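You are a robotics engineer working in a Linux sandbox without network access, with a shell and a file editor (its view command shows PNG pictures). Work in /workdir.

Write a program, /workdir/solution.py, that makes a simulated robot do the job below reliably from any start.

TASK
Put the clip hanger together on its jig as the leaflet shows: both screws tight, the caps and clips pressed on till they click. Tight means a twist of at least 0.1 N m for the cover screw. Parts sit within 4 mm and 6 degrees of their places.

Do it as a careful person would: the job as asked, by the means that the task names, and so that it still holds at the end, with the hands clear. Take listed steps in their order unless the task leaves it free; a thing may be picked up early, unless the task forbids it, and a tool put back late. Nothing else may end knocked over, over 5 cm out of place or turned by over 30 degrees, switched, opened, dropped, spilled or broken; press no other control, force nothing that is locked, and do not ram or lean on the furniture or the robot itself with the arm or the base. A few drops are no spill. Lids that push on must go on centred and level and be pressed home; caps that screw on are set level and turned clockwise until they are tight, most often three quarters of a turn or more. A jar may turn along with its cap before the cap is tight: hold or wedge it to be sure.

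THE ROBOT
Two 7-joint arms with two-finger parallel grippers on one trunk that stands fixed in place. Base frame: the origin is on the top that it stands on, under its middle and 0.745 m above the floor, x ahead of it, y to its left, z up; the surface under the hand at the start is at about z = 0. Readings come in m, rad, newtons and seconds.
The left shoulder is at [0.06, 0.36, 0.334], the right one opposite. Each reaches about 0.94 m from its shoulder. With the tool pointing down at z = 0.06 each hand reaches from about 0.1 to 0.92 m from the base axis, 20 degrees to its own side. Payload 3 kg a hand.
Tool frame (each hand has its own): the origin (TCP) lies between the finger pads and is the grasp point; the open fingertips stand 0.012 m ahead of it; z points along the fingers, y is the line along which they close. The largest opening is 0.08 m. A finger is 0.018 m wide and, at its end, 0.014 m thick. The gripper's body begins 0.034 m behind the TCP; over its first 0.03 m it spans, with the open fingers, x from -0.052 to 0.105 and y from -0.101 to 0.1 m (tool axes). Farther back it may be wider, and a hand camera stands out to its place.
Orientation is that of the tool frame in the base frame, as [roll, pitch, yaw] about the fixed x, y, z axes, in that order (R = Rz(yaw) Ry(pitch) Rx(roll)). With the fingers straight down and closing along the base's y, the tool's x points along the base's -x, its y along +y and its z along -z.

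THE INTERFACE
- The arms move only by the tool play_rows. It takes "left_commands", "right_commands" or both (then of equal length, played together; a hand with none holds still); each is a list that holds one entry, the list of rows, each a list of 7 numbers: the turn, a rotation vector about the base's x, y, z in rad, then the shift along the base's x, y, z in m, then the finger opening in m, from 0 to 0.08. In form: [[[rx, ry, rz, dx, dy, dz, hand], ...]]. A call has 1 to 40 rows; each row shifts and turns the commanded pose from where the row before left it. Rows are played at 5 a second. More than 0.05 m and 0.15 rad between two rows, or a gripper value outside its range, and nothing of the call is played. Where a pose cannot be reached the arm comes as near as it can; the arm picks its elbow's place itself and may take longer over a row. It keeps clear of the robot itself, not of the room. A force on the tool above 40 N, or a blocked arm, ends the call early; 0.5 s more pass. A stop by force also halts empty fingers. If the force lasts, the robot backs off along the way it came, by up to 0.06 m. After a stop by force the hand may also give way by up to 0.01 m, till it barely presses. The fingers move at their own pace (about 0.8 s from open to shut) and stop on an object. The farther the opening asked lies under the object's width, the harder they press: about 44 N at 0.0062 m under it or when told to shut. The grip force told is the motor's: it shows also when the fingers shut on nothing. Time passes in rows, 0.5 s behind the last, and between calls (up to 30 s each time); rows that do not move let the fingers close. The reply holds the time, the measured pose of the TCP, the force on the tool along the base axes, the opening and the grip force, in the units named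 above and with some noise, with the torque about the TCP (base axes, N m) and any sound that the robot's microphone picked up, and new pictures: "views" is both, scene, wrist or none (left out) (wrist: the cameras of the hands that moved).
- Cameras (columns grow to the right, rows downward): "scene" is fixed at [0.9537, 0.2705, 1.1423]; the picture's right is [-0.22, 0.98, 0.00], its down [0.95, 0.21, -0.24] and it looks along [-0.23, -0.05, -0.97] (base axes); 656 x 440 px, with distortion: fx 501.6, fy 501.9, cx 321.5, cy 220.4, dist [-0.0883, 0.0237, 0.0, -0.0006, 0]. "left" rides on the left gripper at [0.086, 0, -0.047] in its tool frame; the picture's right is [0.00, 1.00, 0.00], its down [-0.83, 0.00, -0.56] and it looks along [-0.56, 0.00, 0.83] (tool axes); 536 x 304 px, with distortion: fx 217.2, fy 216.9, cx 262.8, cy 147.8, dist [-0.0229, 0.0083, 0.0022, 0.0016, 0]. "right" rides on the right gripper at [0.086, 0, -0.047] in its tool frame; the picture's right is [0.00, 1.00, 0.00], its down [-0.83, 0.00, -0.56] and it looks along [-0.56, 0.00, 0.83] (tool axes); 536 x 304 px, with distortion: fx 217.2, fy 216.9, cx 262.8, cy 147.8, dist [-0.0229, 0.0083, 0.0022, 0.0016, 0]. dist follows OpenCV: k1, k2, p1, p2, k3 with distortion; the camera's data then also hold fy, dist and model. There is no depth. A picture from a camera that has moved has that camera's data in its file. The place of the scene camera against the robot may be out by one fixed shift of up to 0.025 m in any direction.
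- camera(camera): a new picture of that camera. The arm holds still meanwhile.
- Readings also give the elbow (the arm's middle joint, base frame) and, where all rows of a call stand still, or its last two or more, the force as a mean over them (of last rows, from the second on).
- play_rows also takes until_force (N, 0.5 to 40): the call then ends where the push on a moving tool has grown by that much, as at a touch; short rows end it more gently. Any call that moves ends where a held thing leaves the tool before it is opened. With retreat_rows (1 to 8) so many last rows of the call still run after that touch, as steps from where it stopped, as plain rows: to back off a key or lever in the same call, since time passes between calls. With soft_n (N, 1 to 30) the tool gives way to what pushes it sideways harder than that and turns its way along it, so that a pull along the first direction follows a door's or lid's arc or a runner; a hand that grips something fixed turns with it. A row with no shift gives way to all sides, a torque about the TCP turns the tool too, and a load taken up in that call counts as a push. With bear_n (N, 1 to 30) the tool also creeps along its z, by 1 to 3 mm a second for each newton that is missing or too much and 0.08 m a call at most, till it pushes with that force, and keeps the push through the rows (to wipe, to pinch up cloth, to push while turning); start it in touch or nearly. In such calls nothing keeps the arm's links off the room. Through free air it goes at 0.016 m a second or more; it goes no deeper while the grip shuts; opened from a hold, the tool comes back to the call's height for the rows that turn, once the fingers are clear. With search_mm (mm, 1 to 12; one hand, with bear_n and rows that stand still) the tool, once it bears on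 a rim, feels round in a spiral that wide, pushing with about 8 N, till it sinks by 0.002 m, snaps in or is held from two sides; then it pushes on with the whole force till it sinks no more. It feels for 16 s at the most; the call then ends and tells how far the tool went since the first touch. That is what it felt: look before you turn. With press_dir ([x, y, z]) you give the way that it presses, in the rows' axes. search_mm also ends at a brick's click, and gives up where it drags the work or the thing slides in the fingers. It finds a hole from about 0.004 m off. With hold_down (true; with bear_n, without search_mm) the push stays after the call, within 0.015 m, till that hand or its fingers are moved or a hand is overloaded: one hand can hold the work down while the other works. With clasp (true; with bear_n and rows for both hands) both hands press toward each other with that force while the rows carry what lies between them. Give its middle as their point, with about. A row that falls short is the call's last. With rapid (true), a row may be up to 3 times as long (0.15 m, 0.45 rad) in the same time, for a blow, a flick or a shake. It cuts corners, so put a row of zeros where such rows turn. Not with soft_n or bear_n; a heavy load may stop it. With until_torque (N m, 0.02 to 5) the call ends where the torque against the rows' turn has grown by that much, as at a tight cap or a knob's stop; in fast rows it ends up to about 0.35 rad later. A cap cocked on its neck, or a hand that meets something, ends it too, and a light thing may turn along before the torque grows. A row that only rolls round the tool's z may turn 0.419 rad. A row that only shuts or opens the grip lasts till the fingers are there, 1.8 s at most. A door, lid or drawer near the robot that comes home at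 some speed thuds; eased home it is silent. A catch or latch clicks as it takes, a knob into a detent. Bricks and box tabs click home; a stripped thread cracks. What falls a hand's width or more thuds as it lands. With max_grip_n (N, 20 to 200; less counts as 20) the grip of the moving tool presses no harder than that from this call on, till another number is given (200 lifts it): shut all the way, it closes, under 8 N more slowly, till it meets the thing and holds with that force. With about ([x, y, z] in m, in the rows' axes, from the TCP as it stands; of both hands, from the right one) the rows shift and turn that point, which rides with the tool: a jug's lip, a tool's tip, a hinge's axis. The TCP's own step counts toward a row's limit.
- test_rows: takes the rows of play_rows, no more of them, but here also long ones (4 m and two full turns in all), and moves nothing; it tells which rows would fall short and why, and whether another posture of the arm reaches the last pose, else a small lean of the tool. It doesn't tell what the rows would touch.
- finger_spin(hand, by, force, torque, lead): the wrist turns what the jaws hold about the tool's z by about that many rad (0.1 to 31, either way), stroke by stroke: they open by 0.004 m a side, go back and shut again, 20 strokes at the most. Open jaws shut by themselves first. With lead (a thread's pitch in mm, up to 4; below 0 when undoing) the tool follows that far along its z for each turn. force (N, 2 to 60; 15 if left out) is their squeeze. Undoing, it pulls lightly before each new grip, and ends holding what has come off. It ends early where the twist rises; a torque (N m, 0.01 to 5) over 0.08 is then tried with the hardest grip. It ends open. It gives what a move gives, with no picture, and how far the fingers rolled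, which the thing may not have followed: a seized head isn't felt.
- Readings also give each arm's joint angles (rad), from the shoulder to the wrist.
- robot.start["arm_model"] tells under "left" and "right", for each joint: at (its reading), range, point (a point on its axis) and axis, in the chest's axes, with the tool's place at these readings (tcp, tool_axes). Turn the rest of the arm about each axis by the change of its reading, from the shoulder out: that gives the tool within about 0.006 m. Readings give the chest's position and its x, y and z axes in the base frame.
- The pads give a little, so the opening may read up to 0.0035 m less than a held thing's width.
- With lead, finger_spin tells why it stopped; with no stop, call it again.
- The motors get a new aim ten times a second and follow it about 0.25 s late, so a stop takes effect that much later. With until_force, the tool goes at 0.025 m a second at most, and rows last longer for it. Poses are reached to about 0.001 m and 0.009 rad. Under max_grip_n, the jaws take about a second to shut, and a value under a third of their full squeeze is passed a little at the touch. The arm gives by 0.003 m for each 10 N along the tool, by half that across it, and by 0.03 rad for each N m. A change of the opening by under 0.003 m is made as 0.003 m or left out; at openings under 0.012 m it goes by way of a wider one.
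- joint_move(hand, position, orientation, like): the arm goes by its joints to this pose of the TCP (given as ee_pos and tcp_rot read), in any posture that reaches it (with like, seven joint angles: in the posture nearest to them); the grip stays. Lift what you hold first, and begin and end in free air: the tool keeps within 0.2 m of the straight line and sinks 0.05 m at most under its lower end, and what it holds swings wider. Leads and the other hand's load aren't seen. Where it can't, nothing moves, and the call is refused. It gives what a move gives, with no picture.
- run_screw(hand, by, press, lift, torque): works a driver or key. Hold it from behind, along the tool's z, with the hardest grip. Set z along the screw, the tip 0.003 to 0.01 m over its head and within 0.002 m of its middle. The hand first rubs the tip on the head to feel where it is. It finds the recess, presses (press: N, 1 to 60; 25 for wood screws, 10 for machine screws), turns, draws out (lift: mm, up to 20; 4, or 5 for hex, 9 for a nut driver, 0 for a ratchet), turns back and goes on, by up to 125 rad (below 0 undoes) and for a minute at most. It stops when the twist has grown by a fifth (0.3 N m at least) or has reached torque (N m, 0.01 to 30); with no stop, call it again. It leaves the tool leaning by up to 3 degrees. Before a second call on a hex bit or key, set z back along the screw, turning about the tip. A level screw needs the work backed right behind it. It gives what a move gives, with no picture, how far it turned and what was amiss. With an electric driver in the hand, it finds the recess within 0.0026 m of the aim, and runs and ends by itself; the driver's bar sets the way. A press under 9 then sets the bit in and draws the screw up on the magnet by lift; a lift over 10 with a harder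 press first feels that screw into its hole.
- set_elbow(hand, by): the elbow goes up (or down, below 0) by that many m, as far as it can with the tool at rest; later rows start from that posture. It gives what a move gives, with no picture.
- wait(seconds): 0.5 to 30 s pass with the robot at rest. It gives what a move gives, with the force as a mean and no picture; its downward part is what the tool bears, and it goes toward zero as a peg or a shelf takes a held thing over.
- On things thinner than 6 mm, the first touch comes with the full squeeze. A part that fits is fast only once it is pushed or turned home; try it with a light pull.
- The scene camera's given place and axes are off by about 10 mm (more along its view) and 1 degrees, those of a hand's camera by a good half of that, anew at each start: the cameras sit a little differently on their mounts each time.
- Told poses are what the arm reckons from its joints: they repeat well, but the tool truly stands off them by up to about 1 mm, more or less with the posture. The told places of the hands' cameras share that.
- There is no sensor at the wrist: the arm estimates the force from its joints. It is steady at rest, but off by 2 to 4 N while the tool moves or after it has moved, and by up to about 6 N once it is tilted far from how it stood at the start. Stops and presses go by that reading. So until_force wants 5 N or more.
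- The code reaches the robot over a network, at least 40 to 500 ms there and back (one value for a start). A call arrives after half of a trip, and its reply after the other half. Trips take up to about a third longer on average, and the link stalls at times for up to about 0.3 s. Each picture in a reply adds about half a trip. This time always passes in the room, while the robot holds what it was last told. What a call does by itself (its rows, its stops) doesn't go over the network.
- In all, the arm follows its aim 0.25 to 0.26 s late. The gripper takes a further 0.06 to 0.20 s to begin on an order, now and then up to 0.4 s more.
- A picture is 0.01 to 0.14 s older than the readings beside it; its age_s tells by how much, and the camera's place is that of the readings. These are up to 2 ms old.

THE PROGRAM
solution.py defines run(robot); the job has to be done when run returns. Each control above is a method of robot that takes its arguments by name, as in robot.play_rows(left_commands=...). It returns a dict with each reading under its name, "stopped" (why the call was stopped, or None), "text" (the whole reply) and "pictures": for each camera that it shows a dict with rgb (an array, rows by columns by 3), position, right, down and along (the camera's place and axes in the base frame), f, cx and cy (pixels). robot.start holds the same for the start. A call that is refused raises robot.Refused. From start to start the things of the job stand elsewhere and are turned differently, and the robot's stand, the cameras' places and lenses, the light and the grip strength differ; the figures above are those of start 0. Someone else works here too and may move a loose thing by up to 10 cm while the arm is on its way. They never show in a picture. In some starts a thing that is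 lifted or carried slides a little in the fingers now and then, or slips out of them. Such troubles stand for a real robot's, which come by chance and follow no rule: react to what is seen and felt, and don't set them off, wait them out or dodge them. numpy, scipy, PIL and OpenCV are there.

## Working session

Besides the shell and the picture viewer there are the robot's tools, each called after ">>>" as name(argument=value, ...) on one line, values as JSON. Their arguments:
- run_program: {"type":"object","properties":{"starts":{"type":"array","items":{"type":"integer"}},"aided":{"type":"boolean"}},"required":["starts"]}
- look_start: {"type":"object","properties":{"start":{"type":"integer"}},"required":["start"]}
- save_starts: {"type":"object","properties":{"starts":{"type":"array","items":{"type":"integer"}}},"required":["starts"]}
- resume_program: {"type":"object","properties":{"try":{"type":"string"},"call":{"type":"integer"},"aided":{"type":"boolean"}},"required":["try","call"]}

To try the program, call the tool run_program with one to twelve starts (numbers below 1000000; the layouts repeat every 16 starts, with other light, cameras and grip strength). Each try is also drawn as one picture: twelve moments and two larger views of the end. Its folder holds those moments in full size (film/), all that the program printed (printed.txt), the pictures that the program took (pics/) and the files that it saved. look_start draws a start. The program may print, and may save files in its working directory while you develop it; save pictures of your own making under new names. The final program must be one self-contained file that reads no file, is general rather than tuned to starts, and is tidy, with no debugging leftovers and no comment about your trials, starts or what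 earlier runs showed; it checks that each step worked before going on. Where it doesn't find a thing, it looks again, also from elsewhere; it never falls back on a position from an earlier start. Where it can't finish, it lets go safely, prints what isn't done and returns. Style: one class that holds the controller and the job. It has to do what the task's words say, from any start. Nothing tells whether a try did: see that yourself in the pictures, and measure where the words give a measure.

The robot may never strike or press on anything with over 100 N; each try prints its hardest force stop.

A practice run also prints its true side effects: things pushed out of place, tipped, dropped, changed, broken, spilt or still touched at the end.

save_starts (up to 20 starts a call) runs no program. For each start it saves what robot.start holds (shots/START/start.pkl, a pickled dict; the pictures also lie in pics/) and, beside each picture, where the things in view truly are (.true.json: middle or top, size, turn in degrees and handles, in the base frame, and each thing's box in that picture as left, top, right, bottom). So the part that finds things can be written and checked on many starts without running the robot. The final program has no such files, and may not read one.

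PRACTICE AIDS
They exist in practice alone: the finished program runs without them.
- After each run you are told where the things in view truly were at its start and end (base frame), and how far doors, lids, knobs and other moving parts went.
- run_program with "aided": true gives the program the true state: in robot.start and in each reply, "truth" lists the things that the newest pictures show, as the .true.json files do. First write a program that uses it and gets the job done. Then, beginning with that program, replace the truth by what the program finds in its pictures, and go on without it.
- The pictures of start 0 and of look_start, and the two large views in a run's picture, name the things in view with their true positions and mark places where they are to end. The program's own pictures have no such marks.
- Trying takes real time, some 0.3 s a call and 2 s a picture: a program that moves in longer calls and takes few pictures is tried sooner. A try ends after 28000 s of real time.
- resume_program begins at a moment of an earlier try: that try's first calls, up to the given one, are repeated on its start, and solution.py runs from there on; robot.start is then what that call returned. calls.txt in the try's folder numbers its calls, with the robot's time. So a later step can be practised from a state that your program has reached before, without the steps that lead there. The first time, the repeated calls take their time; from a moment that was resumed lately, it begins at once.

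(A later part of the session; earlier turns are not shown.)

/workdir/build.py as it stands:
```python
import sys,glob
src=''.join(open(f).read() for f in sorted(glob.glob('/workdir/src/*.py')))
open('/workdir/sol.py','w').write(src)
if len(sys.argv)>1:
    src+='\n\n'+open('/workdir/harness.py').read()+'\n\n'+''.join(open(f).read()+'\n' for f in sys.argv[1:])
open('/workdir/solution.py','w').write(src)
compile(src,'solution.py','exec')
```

View /workdir/v/a.png

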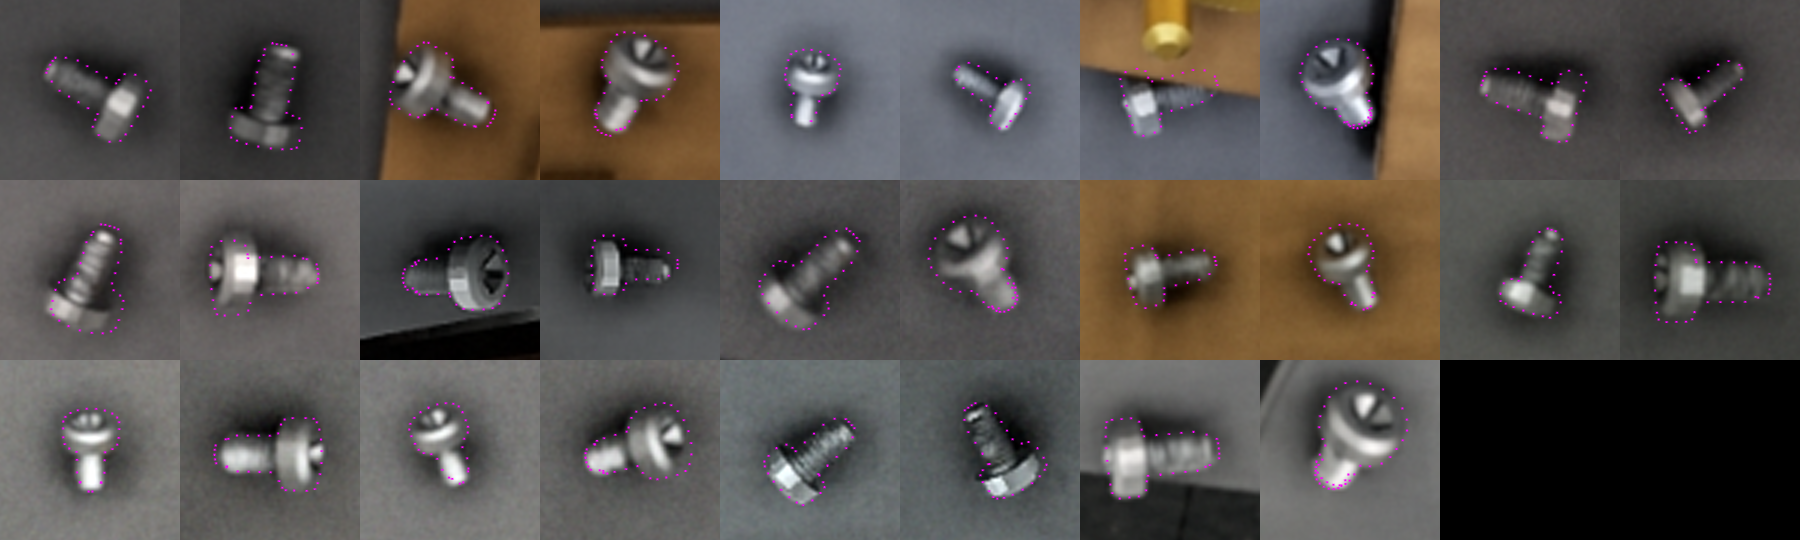

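```bash
cd /workdir && ls && wc -l src/*.py harness.py build.py x_survey.py dv.py
```

```text
ba.py
build.py
dev.py
dv.py
harness.py
kin.py
lib0.py
lst.py
meas.py
mont.py
pics
runs
shots
sol.py
solution.py
src
start0
t1.py
t2.py
t3.py
t4.py
t5.py
v
x_survey.py
  116 src/a_geometry.py
  124 src/b_models.py
   34 src/c_camera.py
  281 src/d_vision.py
  149 src/e_robot.py
   94 src/f_plan.py
   23 harness.py
    7 build.py
   56 x_survey.py
   35 dv.py
  919 total
```

```bash
cd /workdir && cat src/a_geometry.py src/b_models.py
```

```text
"""Puts the clip hanger together on its jig.

Lengths are in mm, angles in degrees and poses are 4 x 4 matrices in the base frame. The jig's frame has its
origin on the table under the middle of the yoke's nest, x along the yoke and y toward the hook.
"""
from types import SimpleNamespace

import cv2
import numpy as np
from scipy import ndimage
from scipy.optimize import least_squares
from scipy.spatial import cKDTree
from scipy.spatial.transform import Rotation

inv = np.linalg.inv
norm = np.linalg.norm


# ---------------------------------------------------------------- geometry

def shift(x=0.0, y=0.0, z=0.0):
    matrix = np.eye(4)
    matrix[:3, 3] = x, y, z
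    return matrix


def spin(x=0.0, y=0.0, z=0.0):
    """The turn by a rotation vector."""
    matrix = np.eye(4)
    matrix[:3, :3] = cv2.Rodrigues(np.radians([x, y, z], dtype=float))[0]
    return matrix


def frame(x=0.0, y=0.0, z=0.0, yaw=0.0):
    return shift(x, y, z) @ spin(z=yaw)


def turn_of(pose):
    return Rotation.from_matrix(pose[:3, :3]).as_rotvec(degrees=True)


def yaw_of(pose):
    return np.degrees(np.arctan2(pose[1, 0] - pose[0, 1], pose[0, 0] + pose[1, 1]))


def tilt_of(pose):
    return np.degrees(np.arccos(np.clip(pose[2, 2], -1, 1)))


def level(pose):
    return frame(*pose[:3, 3], yaw_of(pose))


def wrap(angle):
    return (angle + 180) % 360 - 180


def apply(pose, points):
    return np.asarray(points, float) @ pose[:3, :3].T + pose[:3, 3]


def unit(vectors):
    return vectors / np.maximum(norm(vectors, axis=-1, keepdims=True), 1e-9)


def nudge(pose, step):
    """The pose shifted by step[:3] and turned about its origin by step[3:], both along the base's axes."""
    moved = spin(*step[3:6]) @ pose
    moved[:3, 3] = pose[:3, 3] + step[:3]
    return moved


def gap(start, end):
    """The step by which nudge takes start to end."""
    return np.r_[end[:3, 3] - start[:3, 3], turn_of(end @ inv(start))]


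def box(x, y, length, width):
    return [(x + sx * length / 2, y + sy * width / 2) for sx, sy in ((-1, -1), (1, -1), (1, 1), (-1, 1))]


def arc(x, y, radius, angles):
    return [(x + radius * np.cos(a), y + radius * np.sin(a)) for a in np.radians(angles)]


def disc(x, y, diameter):
    return arc(x, y, diameter / 2, np.arange(0, 360, 20))


def mirrored(outline):
    return [(-x, y) for x, y in outline[::-1]]


def strip(a, b, width):
    """The outline of a straight piece from a to b."""
    a, b = np.array(a, float), np.array(b, float)
    side = unit(b - a)[::-1] * [width / 2, -width / 2]
    return [a + side, b + side, b - side, a - side]


def rim(outline, z, step=4.0, trim=3.0):
    """Edge samples (point, outward normal, tangent) along a counter-clockwise outline, clear of its corners."""
    corners = np.array(outline, float)
    samples = []
    for a, b in zip(corners, np.roll(corners, -1, axis=0)):
        length, along = norm(b - a), unit(b - a)
        count = max(1, round((length - 2 * trim) / step))
        for s in length / 2 + (np.arange(count) - (count - 1) / 2) * (length - 2 * trim) / count:
            samples.append([*(a + s * along), z, along[1], -along[0], 0, *along, 0])
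    return np.array(samples)


def bore(x, y, diameter, z, count=14):
    """Edge samples round a hole; their normals point into it."""
    return np.array([[x + c * diameter / 2, y + s * diameter / 2, z, -c, -s, 0, -s, c, 0]
                     for c, s in arc(0, 0, 1, np.arange(count) * 360 / count)])


# ---------------------------------------------------------------- the robot and the work

HANDS = ("left", "right")
DOWN = np.diag([-1.0, 1.0, -1.0, 1.0])
LENS = np.array([-86.0, 0.0, 47.0])
SIGHT = np.array([0.5624, 0.0, -0.8269])
TIP = 12.0
WIDE = 80.0
HIGH = 310.0
CORNER = np.array([-200.0, -900.0])
BODY = np.array([(x, y, z) for x in (-30, -10, 10, 30) for y in range(-102, 103, 12) for z in (34, 95)]
                + [(x, y, z) for x in (43, 55) for y in (-15, 0, 15) for z in (43, 83)]
                + [(x, y, z) for x in (-112, -101, -90, -78) for y in (-17, -6, 6, 17) for z in (50, 85)]
                + [(x, 0, 70) for x in (-66, -54, -42)]
                + [(x, y, z) for x, y in disc(0, 0, 110) for z in (100, 160)], float)
BALL = np.array([(0, 0, -1)] + [(x, y, z) for radius, z in ((1.41, -0.71), (2, 0)) for x, y in disc(0, 0, radius)[::2]])


def model(solids, edges=None, grips=(), face=(), top=0.0, turn=360):
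    """A thing's shape in its own frame.

    solids: convex prisms (outline, bottom, top); edges: what the cameras measure; grips: how it can be held;
    face: the outlines seen from above, at about the height top; turn: the turn after which it looks the same.
    """
    skin = [(*point, z) for outline, low, high in solids for z in (low, high)
            for a, b in zip(outline, np.roll(outline, -1, axis=0))
            for point in np.linspace(a, b, int(norm(b - a) / 10) + 1, endpoint=False)]
    low, high = np.min(skin, axis=0), np.max(skin, axis=0)
    prisms = [np.array([(x, y, z) for x, y in outline for z in (low, high)], float) for outline, low, high in solids]
    return SimpleNamespace(prisms=prisms, edges=edges, grips=grips, face=face, top=top, turn=turn, skin=np.array(skin),
                           middle=(low + high) / 2, size=norm(high - low))


def grip(x, y, z, yaws, width, slack, cost=0.0):
    """Grips at one place, with the fingertips down at z or up to slack higher; those at no cost suit assembly."""
    return [SimpleNamespace(pose=frame(x, y, z, yaw), width=width, slack=slack, cost=cost) for yaw in yaws]


def arm_model(side):
    def sided(outline):
        return outline if side > 0 else mirrored(outline)

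    root = sided([(9, -18), (55, -20), (60, 16), (9, 18)])
    limb = sided([(55, -20), (165, -75), (182, -72), (184, -54), (60, 16)])
    outline = sided([(9, -18), (55, -20), (165, -75), (182, -72), (184, -54), (60, 16), (9, 18)])
    outward = 90 + 90 * side
    return model([(root, 0, 14), (limb, 0, 14), (disc(side * STUD[0], STUD[1], 6), 14, 33)],
                 np.vstack([rim(outline, 14, trim=5), bore(side * 24, 0, 11.5, 14, 20), bore(side * 46, 0, 5.7, 14)]),
                 grip(side * 35, -1, 4, [outward], 36, 3) + grip(side * 35, -1, 4, [outward + 180], 36, 3, 2)
                 + [each for x, y, width, cost in ((85, -17, 33, 1), (115, -32, 31, 1), (150, -51, 29, 2))
                    for each in grip(side * x, y, 3, [-side * 28, 180 - side * 28], width, 5, cost)]
                 + grip(side * STUD[0], STUD[1], 16, ROUND, 6, 2, 5), [root, limb], 9)


def hook_model():
    path = [(0, 16.5), (0, 44), (4.5, 52.5)] + arc(0, 77, 24, np.linspace(-47, 205, 12))
    wire = [strip(a, b, 3.5) for a, b in zip(path, path[1:])]
    return model([(box(0, 0, 16, 33), 0, 14)] + [(piece, 5.8, 8.2) for piece in wire],
                 np.vstack([rim(box(0, 0, 16, 33), 14, 2.5, 2.5), bore(0, 0, 6.5, 14)]),
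                 grip(0, 16, 3, [-90], 16, 4) + grip(0, 5, 3, [-90, 90], 16, 7, 1),
                 [box(0, 0, 16, 33)] + wire, 6)


def bar_model():
    half = [(137, -35), (177, -7), (177, 10), (160, 10), (130, -21)]
    pieces = [box(0, -28, 270, 14), half, mirrored(half)]
    return model([(piece, 0, 12) for piece in pieces] + [(box(x, -28, 4, 13), 12, 15) for x in RIDGES],
                 np.vstack([rim(half + mirrored(half), 12, 6, 5)]),
                 grip(0, -28, 2, [0, 180], 14, 3) + grip(45, -28, 2, [0, 180], 14, 3, 2)
                 + grip(-45, -28, 2, [0, 180], 14, 3, 2), pieces, 7)


ROUND = range(0, 360, 30)
STUD = 166.0, -59.0
RIDGES = -100, -70, 70, 100
PLATE_TOP = 12.0
PLATE = box(0, -11, 390, 200)
BLOCKS = ([(box(x, y, 24, 6), PLATE_TOP, 16.4) for x in (-35, 35) for y in (-22, 22)]
          + [(box(x, 0, 6, 24), PLATE_TOP, 16.4) for x in (-60, 60)]
          + [(box(x, -55, 40, 40), PLATE_TOP, 16.2) for x in (-160, 160)] + [(box(0, 78, 64, 8), PLATE_TOP, 21.8)])
GUIDES = [(side * x, y) for side in (-1, 1) for x, y in ((5.5, 38), (131, -21), (115, -57))]
BOLTS = [(side * 183, y) for side in (-1, 1) for y in (77, 30)]
BOARD_BLOCKS = [(box(-35, 103.5, 60, 8), 8, 18), (box(-35, -83, 20, 84), 8, 17),
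                (box(40, 47, 38, 10), 8, 18), (box(40, 117, 38, 10), 8, 18)]
FLAT = box(0, 0, 110, 34)
MODELS = {
    "jig": model([(PLATE, 0, PLATE_TOP)] + BLOCKS + [(disc(x, y, 7), PLATE_TOP, 31) for x, y in GUIDES]
                 + [(disc(x, y, 14), PLATE_TOP, 14) for x, y in BOLTS],
                 np.vstack([rim(outline, z, trim=2.0) for outline, _, z in BLOCKS]), face=[PLATE], top=PLATE_TOP),
    "board": model([(box(0, 0, 140, 295), 0, 8)] + BOARD_BLOCKS, rim(box(0, 0, 140, 295), 8, 8, 5),
                   face=[box(0, 0, 140, 295)], top=6, turn=180),
    "leaflet": model([(box(0, y, 430, 9), 0, min(272, 20 + 1.73 * y)) for y in range(-4, 165, 8)]
                     + [(box(0, 180, 430, 40), 0, 10)]),
    "screwdriver": model([(disc(0, 0, 95), 0, 40), (disc(0, 0, 60), 0, 108)], face=[disc(0, 0, 34)], top=85),
    "base": model([(disc(0, 0, 190), 0, 700)]),
    "yoke": model([(FLAT, 0, 4), (disc(0, 0, 5.5), 4, 15.5)] + [(disc(x, 0, 10), 4, 18) for x in (-24, 24)]
                  + [(disc(x, 0, 4.5), 4, 23) for x in (-46, 46)],
                  np.vstack([rim(FLAT, 4, trim=4)] + [bore(x, 0, 5.1, 18) for x in (-24, 24)]),
                  grip(0, 0, 0.5, [0, 180], 34, 1.2)
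                  + [each for x in (-24, 24) for each in grip(x, 0, 6, [-30, 0, 30, 150, 180, 210], 10, 4, 1)],
                  [FLAT], 3, 180),
    "hook": hook_model(),
    "right arm": arm_model(1),
    "left arm": arm_model(-1),
    "cover": model([(FLAT, 0, 5)],
                   np.vstack([rim(FLAT, 5, trim=4)] + [bore(side * x, 0, diameter, 5) for side in (-1, 1)
                                                       for x, diameter in ((24, 6.6), (46, 5.8))]),
                   grip(0, 0, 0.5, [0, 180], 34, 1.5), [FLAT], 3, 180),
    "screw": model([(disc(0, 0, 4.4), 0, 2), (disc(0, 0, 5.6), 2, 11), (disc(0, 0, 11), 11, 15)]),
    "bar": bar_model(),
    "cap": model([(disc(0, 0, 16), 0, 13), (disc(0, 0, 12), 13, 16)], None, grip(0, 0, 3, ROUND, 16, 5),
                 [disc(0, 0, 16)], 8, 1),
    "clip": model([(box(0, -10, 24, 61.5), 0, 14)], rim(box(0, -10, 24, 61.5), 14, 3, 2.5),
                  grip(0, -19, 4, [90, -90], 24, 4) + grip(0, -10, 4, [0, 180], 62, 4, 2), [box(0, -10, 24, 61.5)], 14)}

PANELS = ([(-94, 35), (30, 15), (44, 64), (-80, 84)], box(126.5, 49, 115, 58),
          [(-197, 216), (-114, 202), (-105, 235), (-187, 248)], [(-196, 32), (-115, 18), (-106, 49), (-188, 64)],
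          box(-100, 120, 200, 46), [(5, 120), (87, 106), (96, 139), (14, 152)], box(0, 204, 200, 41),
          [(106, 120), (187, 106), (197, 139), (115, 152)], [(106, 207), (188, 193), (197, 226), (115, 239)])
COLOURS = {"jig": ["green", "wood"], "board": ["wood", "brass"], "yoke": ["brass"], "hook": ["brass"],
           "right arm": ["wood"], "left arm": ["wood"], "cover": ["brass"], "bar": ["brown"], "cap": ["brass"]}
LYING = shift(z=4.3) @ spin(y=74) @ shift(z=-7.5)
```

```bash
cd /workdir && cat src/c_camera.py src/d_vision.py
```

```text
# ---------------------------------------------------------------- pictures

def project(view, points):
    """Pixels of points in the base frame; points behind the camera land far outside the picture."""
    local = (points - view.pose[:3, 3]) @ view.pose[:3, :3]
    depth = np.maximum(local[..., 2], 1.0)
    x, y = np.clip(local[..., 0] / depth, -2, 2), np.clip(local[..., 1] / depth, -2, 2)
    k1, k2, p1, p2, k3 = view.lens
    r = x * x + y * y
    scale = 1 + r * (k1 + r * (k2 + r * k3))
    u = x * scale + 2 * p1 * x * y + p2 * (r + 2 * x * x)
    v = y * scale + p1 * (r + 2 * y * y) + 2 * p2 * x * y
    pixels = np.stack([u, v], -1) * view.matrix.diagonal()[:2] + view.matrix[:2, 2]
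    return np.where(local[..., 2:] > 1.0, pixels, -1e4)


def ground(view, pixels, z):
    """Where the rays through pixels meet the level plane at height z."""
    flat = cv2.undistortPoints(np.asarray(pixels, float).reshape(-1, 1, 2), view.matrix, view.lens)[:, 0]
    rays = np.c_[flat, np.ones(len(flat))] @ view.pose[:3, :3].T
    return view.pose[:3, 3] + rays * ((z - view.pose[2, 3]) / np.minimum(rays[:, 2:], -1e-3))


def sample(image, pixels, smooth=cv2.INTER_LINEAR):
    """The image's values at an array of pixels of any shape; zero outside the image."""
    pixels = np.asarray(pixels, np.float32)
    values = cv2.remap(image, pixels.reshape(-1, pixels.shape[-2], 2), None, smooth)
    return values.reshape(pixels.shape[:-1] + image.shape[2:])


def ramp(values, low, high):
    return np.clip((values - low) / (high - low), 0, 1)


RED = np.float32([1, 0, 0])


def colours(view):
    """Maps from 0 to 1 of the work's colours, after balancing the picture on its grey."""
    if view.maps is None:
        rgb = cv2.GaussianBlur(view.rgb, (0, 0), 0.7) + 4
        warm = np.log(rgb[..., 0] / rgb[..., 1]) - view.cast[0]
        yellow = np.log(rgb[..., 1] / rgb[..., 2]) - view.cast[1]
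        light = rgb.mean(2)
        brass = ramp(yellow - 2 * warm, 0.12, 0.26) * ramp(warm, -0.1, -0.04) * ramp(yellow, 0.2, 0.35)
        brown = ramp(1.2 * warm - yellow, -0.06, 0.03)
        view.maps = {
            "green": ramp(-warm, 0.08, 0.16) * ramp(yellow, 0.03, 0.1) * ramp(light, 15, 25),
            "wood": ramp(warm, 0.04, 0.11) * ramp(yellow, 0.14, 0.26) * ramp(light, 25, 45) * (1 - brass) * (1 - brown),
            "brass": brass * ramp(light, 25, 40),
            "brown": brown * ramp(warm, 0.1, 0.22) * ramp(-warm, -0.8, -0.65),
            "red": ramp(warm, 0.55, 0.75) * ramp(-yellow, -0.25, -0.1) * ramp(light, 35, 50),
            "print": ramp(-warm, 0.0, 0.06) * ramp(yellow, 0.04, 0.1),
            "grey": ramp(-np.hypot(warm, yellow), -0.16, -0.08)}
        view.maps = {name: np.float32(image) for name, image in view.maps.items()}
    return view.maps


def cast_of(rgb):
    """The colour cast of a picture, from its greyest pixels."""
    rgb = cv2.blur(rgb, (3, 3)).reshape(-1, 3) + 4
    chroma = -np.diff(np.log(rgb[(rgb.mean(1) > 55) & (rgb.mean(1) < 200)]))
    cast = np.zeros(2)
    for reach in (0.22, 0.12, 0.06):
        cast = np.median(chroma[norm(chroma - cast, axis=1) < reach], axis=0)
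    return cast


def blanked(view, image, pose, model, margin=0.0):
    """The image with zeros where the thing is, and for about margin mm around it."""
    shadow = np.zeros(image.shape, np.uint8)
    grown = int(2 * margin * view.matrix[0, 0] / norm(apply(pose, model.middle) - view.pose[:3, 3]))
    for prism in model.prisms:
        pixels = project(view, apply(pose, prism))
        pixels = pixels[pixels[:, 0] > -9e3]
        if len(pixels) > 2:
            hull = cv2.convexHull(pixels.round().astype(np.int32))
            cv2.fillConvexPoly(shadow, hull, 1)
            cv2.polylines(shadow, [hull], True, 1, min(grown, 60) + 1)
    return image * (1 - shadow)


def plane(centre, reach, cell, z):
    """A square grid of points on the level plane at height z; x grows with the column and y with the row."""
    steps = np.arange(-reach, reach + cell, cell)
    return np.stack(np.broadcast_arrays(centre[0] + steps[None], centre[1] + steps[:, None], z), -1)


def match(layers, grid, yaws, count=1, apart=30.0):
    """Slides and turns templates over maps on a grid; layers holds pairs of a map and its template.

    Returns the best places as pairs of a score and a pose.
    """
    best, turns = np.full(grid.shape[:2], -9, np.float32), np.zeros(grid.shape[:2])
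    for yaw in yaws:
        scores = 0
        for flat, template in layers:
            middle = (len(template) - 1) / 2
            turned = cv2.warpAffine(template, cv2.getRotationMatrix2D((middle, middle), -yaw, 1), template.shape)
            scores = scores + cv2.filter2D(flat, -1, turned, borderType=cv2.BORDER_CONSTANT)
        turns[scores > best] = yaw
        best = np.maximum(best, scores)
    places = []
    for _ in range(count):
        index = np.unravel_index(best.argmax(), best.shape)
        places.append((float(best[index]), frame(*grid[index][:2], 0, turns[index])))
        best[norm(grid[..., :2] - grid[index][:2], axis=2) < apart] = -9
    return places


def stencil(outlines, cell, band=6.0, slack=2.0):
    """A template that is positive inside the outlines and negative in a band around them; a perfect fit gives 1."""
    fine = cell / 3
    half = 3 * int((max(norm(outline, axis=1).max() for outline in outlines) + slack + band) / cell + 2) + 1
    inside = np.zeros((2 * half + 1,) * 2, np.uint8)
    for outline in outlines:
        cv2.fillPoly(inside, [np.round((np.array(outline) / fine + half) * 16).astype(np.int32)], 1, shift=4)
    away = ndimage.distance_transform_edt(1 - inside) * fine
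    around = (away > slack) & (away <= slack + band)
    weights = np.float32(0.5 * inside / inside.sum() - 0.5 * around / around.sum())
    return 9 * cv2.resize(weights, None, fx=1 / 3, fy=1 / 3, interpolation=cv2.INTER_AREA)


def evidence(view, kind):
    return np.minimum(sum(colours(view)[colour] for colour in COLOURS[kind]), 1).astype(np.float32)


def mosaic(views, images, usable, grid):
    """The images laid out on the grid; where they overlap, the one that looks straight down counts most."""
    total, weights = 0, 1e-9
    for view, image, mask in zip(views, images, usable):
        pixels = project(view, grid)
        steepness = (view.pose[2, 3] / norm(grid - view.pose[:3, 3], axis=2)) ** 8
        weight = np.float32(steepness * (sample(mask, pixels) > 0.99))
        total, weights = total + weight * sample(image, pixels), weights + weight
    return np.float32(total / weights)


def spot(views, usable, kind, centre, reach, floor, cell):
    """The likeliest place of a part that lies at the height floor, by its colour, and its score."""
    part = MODELS[kind]
    grid = plane(centre, reach + part.size / 2, cell, floor + part.top)
    flat = mosaic(views, [2 * evidence(view, kind) - 1 for view in views], usable, grid)
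    template = stencil([np.array(outline) - part.middle[:2] for outline in part.face], cell)
    yaws = np.linspace(0, part.turn, int(part.turn * part.size / cell / 200) + 1, endpoint=False)
    score, pose = match([(flat, template)], grid, yaws)[0]
    return score, pose @ shift(*-part.middle[:2], floor)


def silhouette(view, part, pose):
    """Edge samples, in the part's frame, along its outline as the camera sees it."""
    eye = apply(inv(pose), view.pose[:3, 3])
    hulls, samples = [], []
    for prism in part.prisms:
        pixels = np.float32(project(view, apply(pose, prism)))
        ring = cv2.convexHull(pixels, returnPoints=False).ravel()
        hulls.append(pixels[ring])
        for a, b in zip(ring, np.roll(ring, -1)):
            tangent = unit(prism[b] - prism[a])
            normal = unit(np.cross(tangent, prism[a] - eye))
            normal *= np.sign(normal @ (prism[a] - prism.mean(0)))
            count = min(round(norm(pixels[b] - pixels[a]) / 4 + 0.2), 40)
            samples += [[*(prism[a] + (k + 0.5) / count * (prism[b] - prism[a])), *normal, *tangent] for k in range(count)]
    samples = np.array(samples).reshape(-1, 9)
    beside = project(view, apply(pose, samples[:, :3] + 0.8 * samples[:, 3:6]))
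    return samples[[all(cv2.pointPolygonTest(hull, tuple(pixel), False) < 0 for hull in hulls) for pixel in beside]]


def traced(view, edges, pose):
    """The pixels of edge samples, with the directions along the edge and outward across it."""
    pixels, ahead, outside = (project(view, apply(pose, edges[:, :3] + step))
                              for step in (0, 0.2 * edges[:, 6:], 0.2 * edges[:, 3:6]))
    along = unit(ahead - pixels)
    across = along[:, ::-1] * [1, -1]
    return pixels, along, across * np.sign(((outside - pixels) * across).sum(1))[:, None]


def slopes(view, blur):
    """The direction in which the picture gets darker, fading out where it is nearly even."""
    image = cv2.GaussianBlur(np.log(view.rgb[..., 2] + view.rgb[..., 0] + 20), (0, 0), blur)
    field = -np.dstack([cv2.Scharr(image, -1, *axis) / 32 for axis in ((1, 0), (0, 1))])
    return np.float32(field / np.hypot(norm(field, axis=2), 0.04)[..., None] * view.clear[..., None])


def search(views, part, poses, reach, step):
    """Tries the poses at level shifts up to reach; returns how well the best one's edges show, and that pose."""
    offsets = plane((0, 0), reach, step, 0).reshape(-1, 3)
    fields = [slopes(view, 0.9) for view in views]
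    trials = []
    for pose in poses:
        scores = 0
        for view, field in zip(views, fields):
            edges = silhouette(view, part, pose) if part.edges is None else part.edges
            if len(edges):
                pixels = project(view, apply(pose, edges[:, :3]) + offsets[:, None])
                scores = scores + (sample(field, pixels) * traced(view, edges, pose)[2]).sum(2).mean(1) / len(views)
        trials.append((np.max(scores), shift(*offsets[np.argmax(scores)]) @ pose))
    return max(trials, key=lambda trial: trial[0])


def specks(view, usable, count):
    """Small grey things on the table, the board or the jig, as pairs of a strength and a place."""
    grid = plane(view.pose[:2, 3], 1.2 * view.pose[2, 3], 1.0, 6)
    pixels = project(view, grid)
    seen = np.float32(sample(usable, pixels) > 0.99)
    grey = np.float32(sample(colours(view)["grey"], pixels))
    blue = sample(view.rgb, pixels)[..., 2]
    bright = np.percentile(blue[seen > 0], 80) if seen.any() else 1
    flat = cv2.GaussianBlur(blue / max(bright, 50), (0, 0), 1.0)
    x, y = (cv2.Scharr(flat, -1, *axis) / 32 * seen * cv2.dilate(grey, np.ones((5, 5))) for axis in ((1, 0), (0, 1)))
    a, b, c = (cv2.GaussianBlur(product, (0, 0), 4.0) for product in (x * x, x * y, y * y))
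    strength = np.sqrt(np.maximum((a + c) / 2 - np.hypot((a - c) / 2, b), 0)) * cv2.erode(seen, np.ones((5, 5)))
    lit = np.float32(sample(view.rgb, pixels).max(2) > 0.45 * bright)
    strength *= ramp(cv2.blur(lit * seen, (41, 41)) / np.maximum(cv2.blur(seen, (41, 41)), 0.1), 0.45, 0.6)
    found = []
    for _ in range(count):
        row, column = np.unravel_index(strength.argmax(), strength.shape)
        found.append((float(strength[row, column]), grid[row, column]))
        cv2.circle(strength, (int(column), int(row)), 22, 0, -1)
    return found


def find_edges(view, image, edges, pose, reach):
    """Seeks each edge sample, bright inside and dark outside, within reach pixels along its normal.

    Returns the pixels found, the normals in the picture, the contrast and whether the sample is in sight.
    """
    pixels, along, across = traced(view, edges, pose)
    steps = np.arange(-reach - 0.75, reach + 0.76, 0.25)
    line = pixels[:, None] + steps[:, None] * across[:, None]
    profile = sum(sample(image, line + side * along[:, None], cv2.INTER_CUBIC) for side in (-0.7, 0, 0.7)) / 3
    fall = profile[:, :-4] - profile[:, 4:]
    peaks = np.where((fall[:, 1:-1] >= fall[:, :-2]) & (fall[:, 1:-1] >= fall[:, 2:]), fall[:, 1:-1], 0)
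    index = (peaks * (1 - 0.4 * (steps[3:-3] / reach) ** 2)).argmax(1)
    rows = np.arange(len(edges))
    before, top, after = (fall[rows, index + k] for k in range(3))
    offset = steps[3:-3][index] + np.clip(0.125 * (before - after) / np.minimum(before - 2 * top + after, -1e-6),
                                          -0.25, 0.25)
    seen = sample(view.clear, line).min(1) > 0.99
    return pixels + offset[:, None] * across, across, peaks[rows, index] * seen, seen


def misfit(view, edges, pose, found):
    """How many pixels each edge that was found lies from where the pose puts it."""
    pixels, across, contrast, _ = found
    return ((project(view, apply(pose, edges[:, :3])) - pixels) * across).sum(1)[contrast > 4]


def fit(layers, pose, spread, reaches):
    """Refines a pose by edges; layers holds triples of a view, an image of it and the edge samples to seek there.

    spread tells how far each of the pose's six numbers may be off, along the thing's own axes.
    Returns the pose and the share of the edges in sight that agree with it.
    """
    spread = np.array(spread, float)
    x = np.zeros(6)
    for reach in reaches:
        found = [find_edges(view, image, edges, pose @ nudge(np.eye(4), x), reach) for view, image, edges in layers]

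        def residuals(x):
            trial = pose @ nudge(np.eye(4), x)
            return np.concatenate([misfit(view, edges, trial, each) for (view, _, edges), each in zip(layers, found)]
                                  + [x / spread])

        x = least_squares(residuals, x, loss="cauchy", f_scale=0.25 * max(reach, 2), x_scale=spread, max_nfev=10).x
    errors = np.abs(residuals(x)[:-6])
    return pose @ nudge(np.eye(4), x), (errors < 1.0).sum() / max(sum(seen.sum() for *_, seen in found), 8)


def calibrate(views, guesses, leeway):
    """Fits the camera's error on its mount and the jig's place to pictures of the jig's blocks."""
    edges = MODELS["jig"].edges
    spread = np.r_[6, 6, 6, 1, 1, 1, leeway, leeway, leeway / 4]
    found = []
    for view, guess in zip(views, guesses):
        own, _ = fit([(view, view.rgb @ RED, edges)], guess, (30, 30, 10, 3, 3, 5), (5, 3, 2, 1.5))
        found.append(find_edges(view, view.rgb @ RED, edges, own, 1.5))

    def jig_at(x):
        return guesses[0] @ frame(x[6], x[7], 0, x[8])

    def residuals(x):
        for view in views:
            view.pose = view.told @ nudge(np.eye(4), x[:6])
        return np.concatenate([misfit(view, edges, jig_at(x), each) for view, each in zip(views, found)]
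                              + [0.5 * x / spread])

    x = np.zeros(9)
    for loss in ("linear", "soft_l1"):
        x = least_squares(residuals, x, loss=loss, f_scale=0.3, x_scale=spread).x
    return nudge(np.eye(4), x[:6]), jig_at(x), np.median(np.abs(residuals(x)))


def find_leaflet(views, jig):
    """Finds the leaflet on its stand, somewhere behind the jig, by the green panels on its paper."""
    spots = np.array([(u, v) for u in range(-203, 204, 14) for v in range(4, 270, 12)], float)
    inside = np.any([[cv2.pointPolygonTest(np.float32(panel), tuple(spot), False) > 0 for spot in spots]
                     for panel in PANELS], axis=0)
    weights = np.where(inside, 1 / inside.sum(), -1 / (~inside).sum())
    face = np.c_[spots[:, 0], spots[:, 1] * 0.5, 6 + spots[:, 1] * 0.866]
    maps = [cv2.GaussianBlur(blanked(view, colours(view)["print"] * view.clear, jig, MODELS["jig"], 15), (0, 0), 1.5)
            for view in views]
    best = jig @ shift(0, 270)
    for reach, step, turn in ((360, 12, 6), (18, 4, 1.5), (6, 2, 0.5)):
        steps = np.arange(-reach, reach + 1, step)
        offsets = np.array([(x, y, 0) for x in steps for y in steps if abs(y) < 200], float)
        trials = []
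        for yaw in turn * np.arange(-6, 7):
            points = apply(best, offsets[:, None] + apply(spin(z=yaw), face))
            scores = sum(sample(image, project(view, points)) @ weights for view, image in zip(views, maps))
            trials.append((scores.max(), best @ frame(*offsets[scores.argmax()], yaw)))
        score, best = max(trials, key=lambda trial: trial[0])
    return score, best
```

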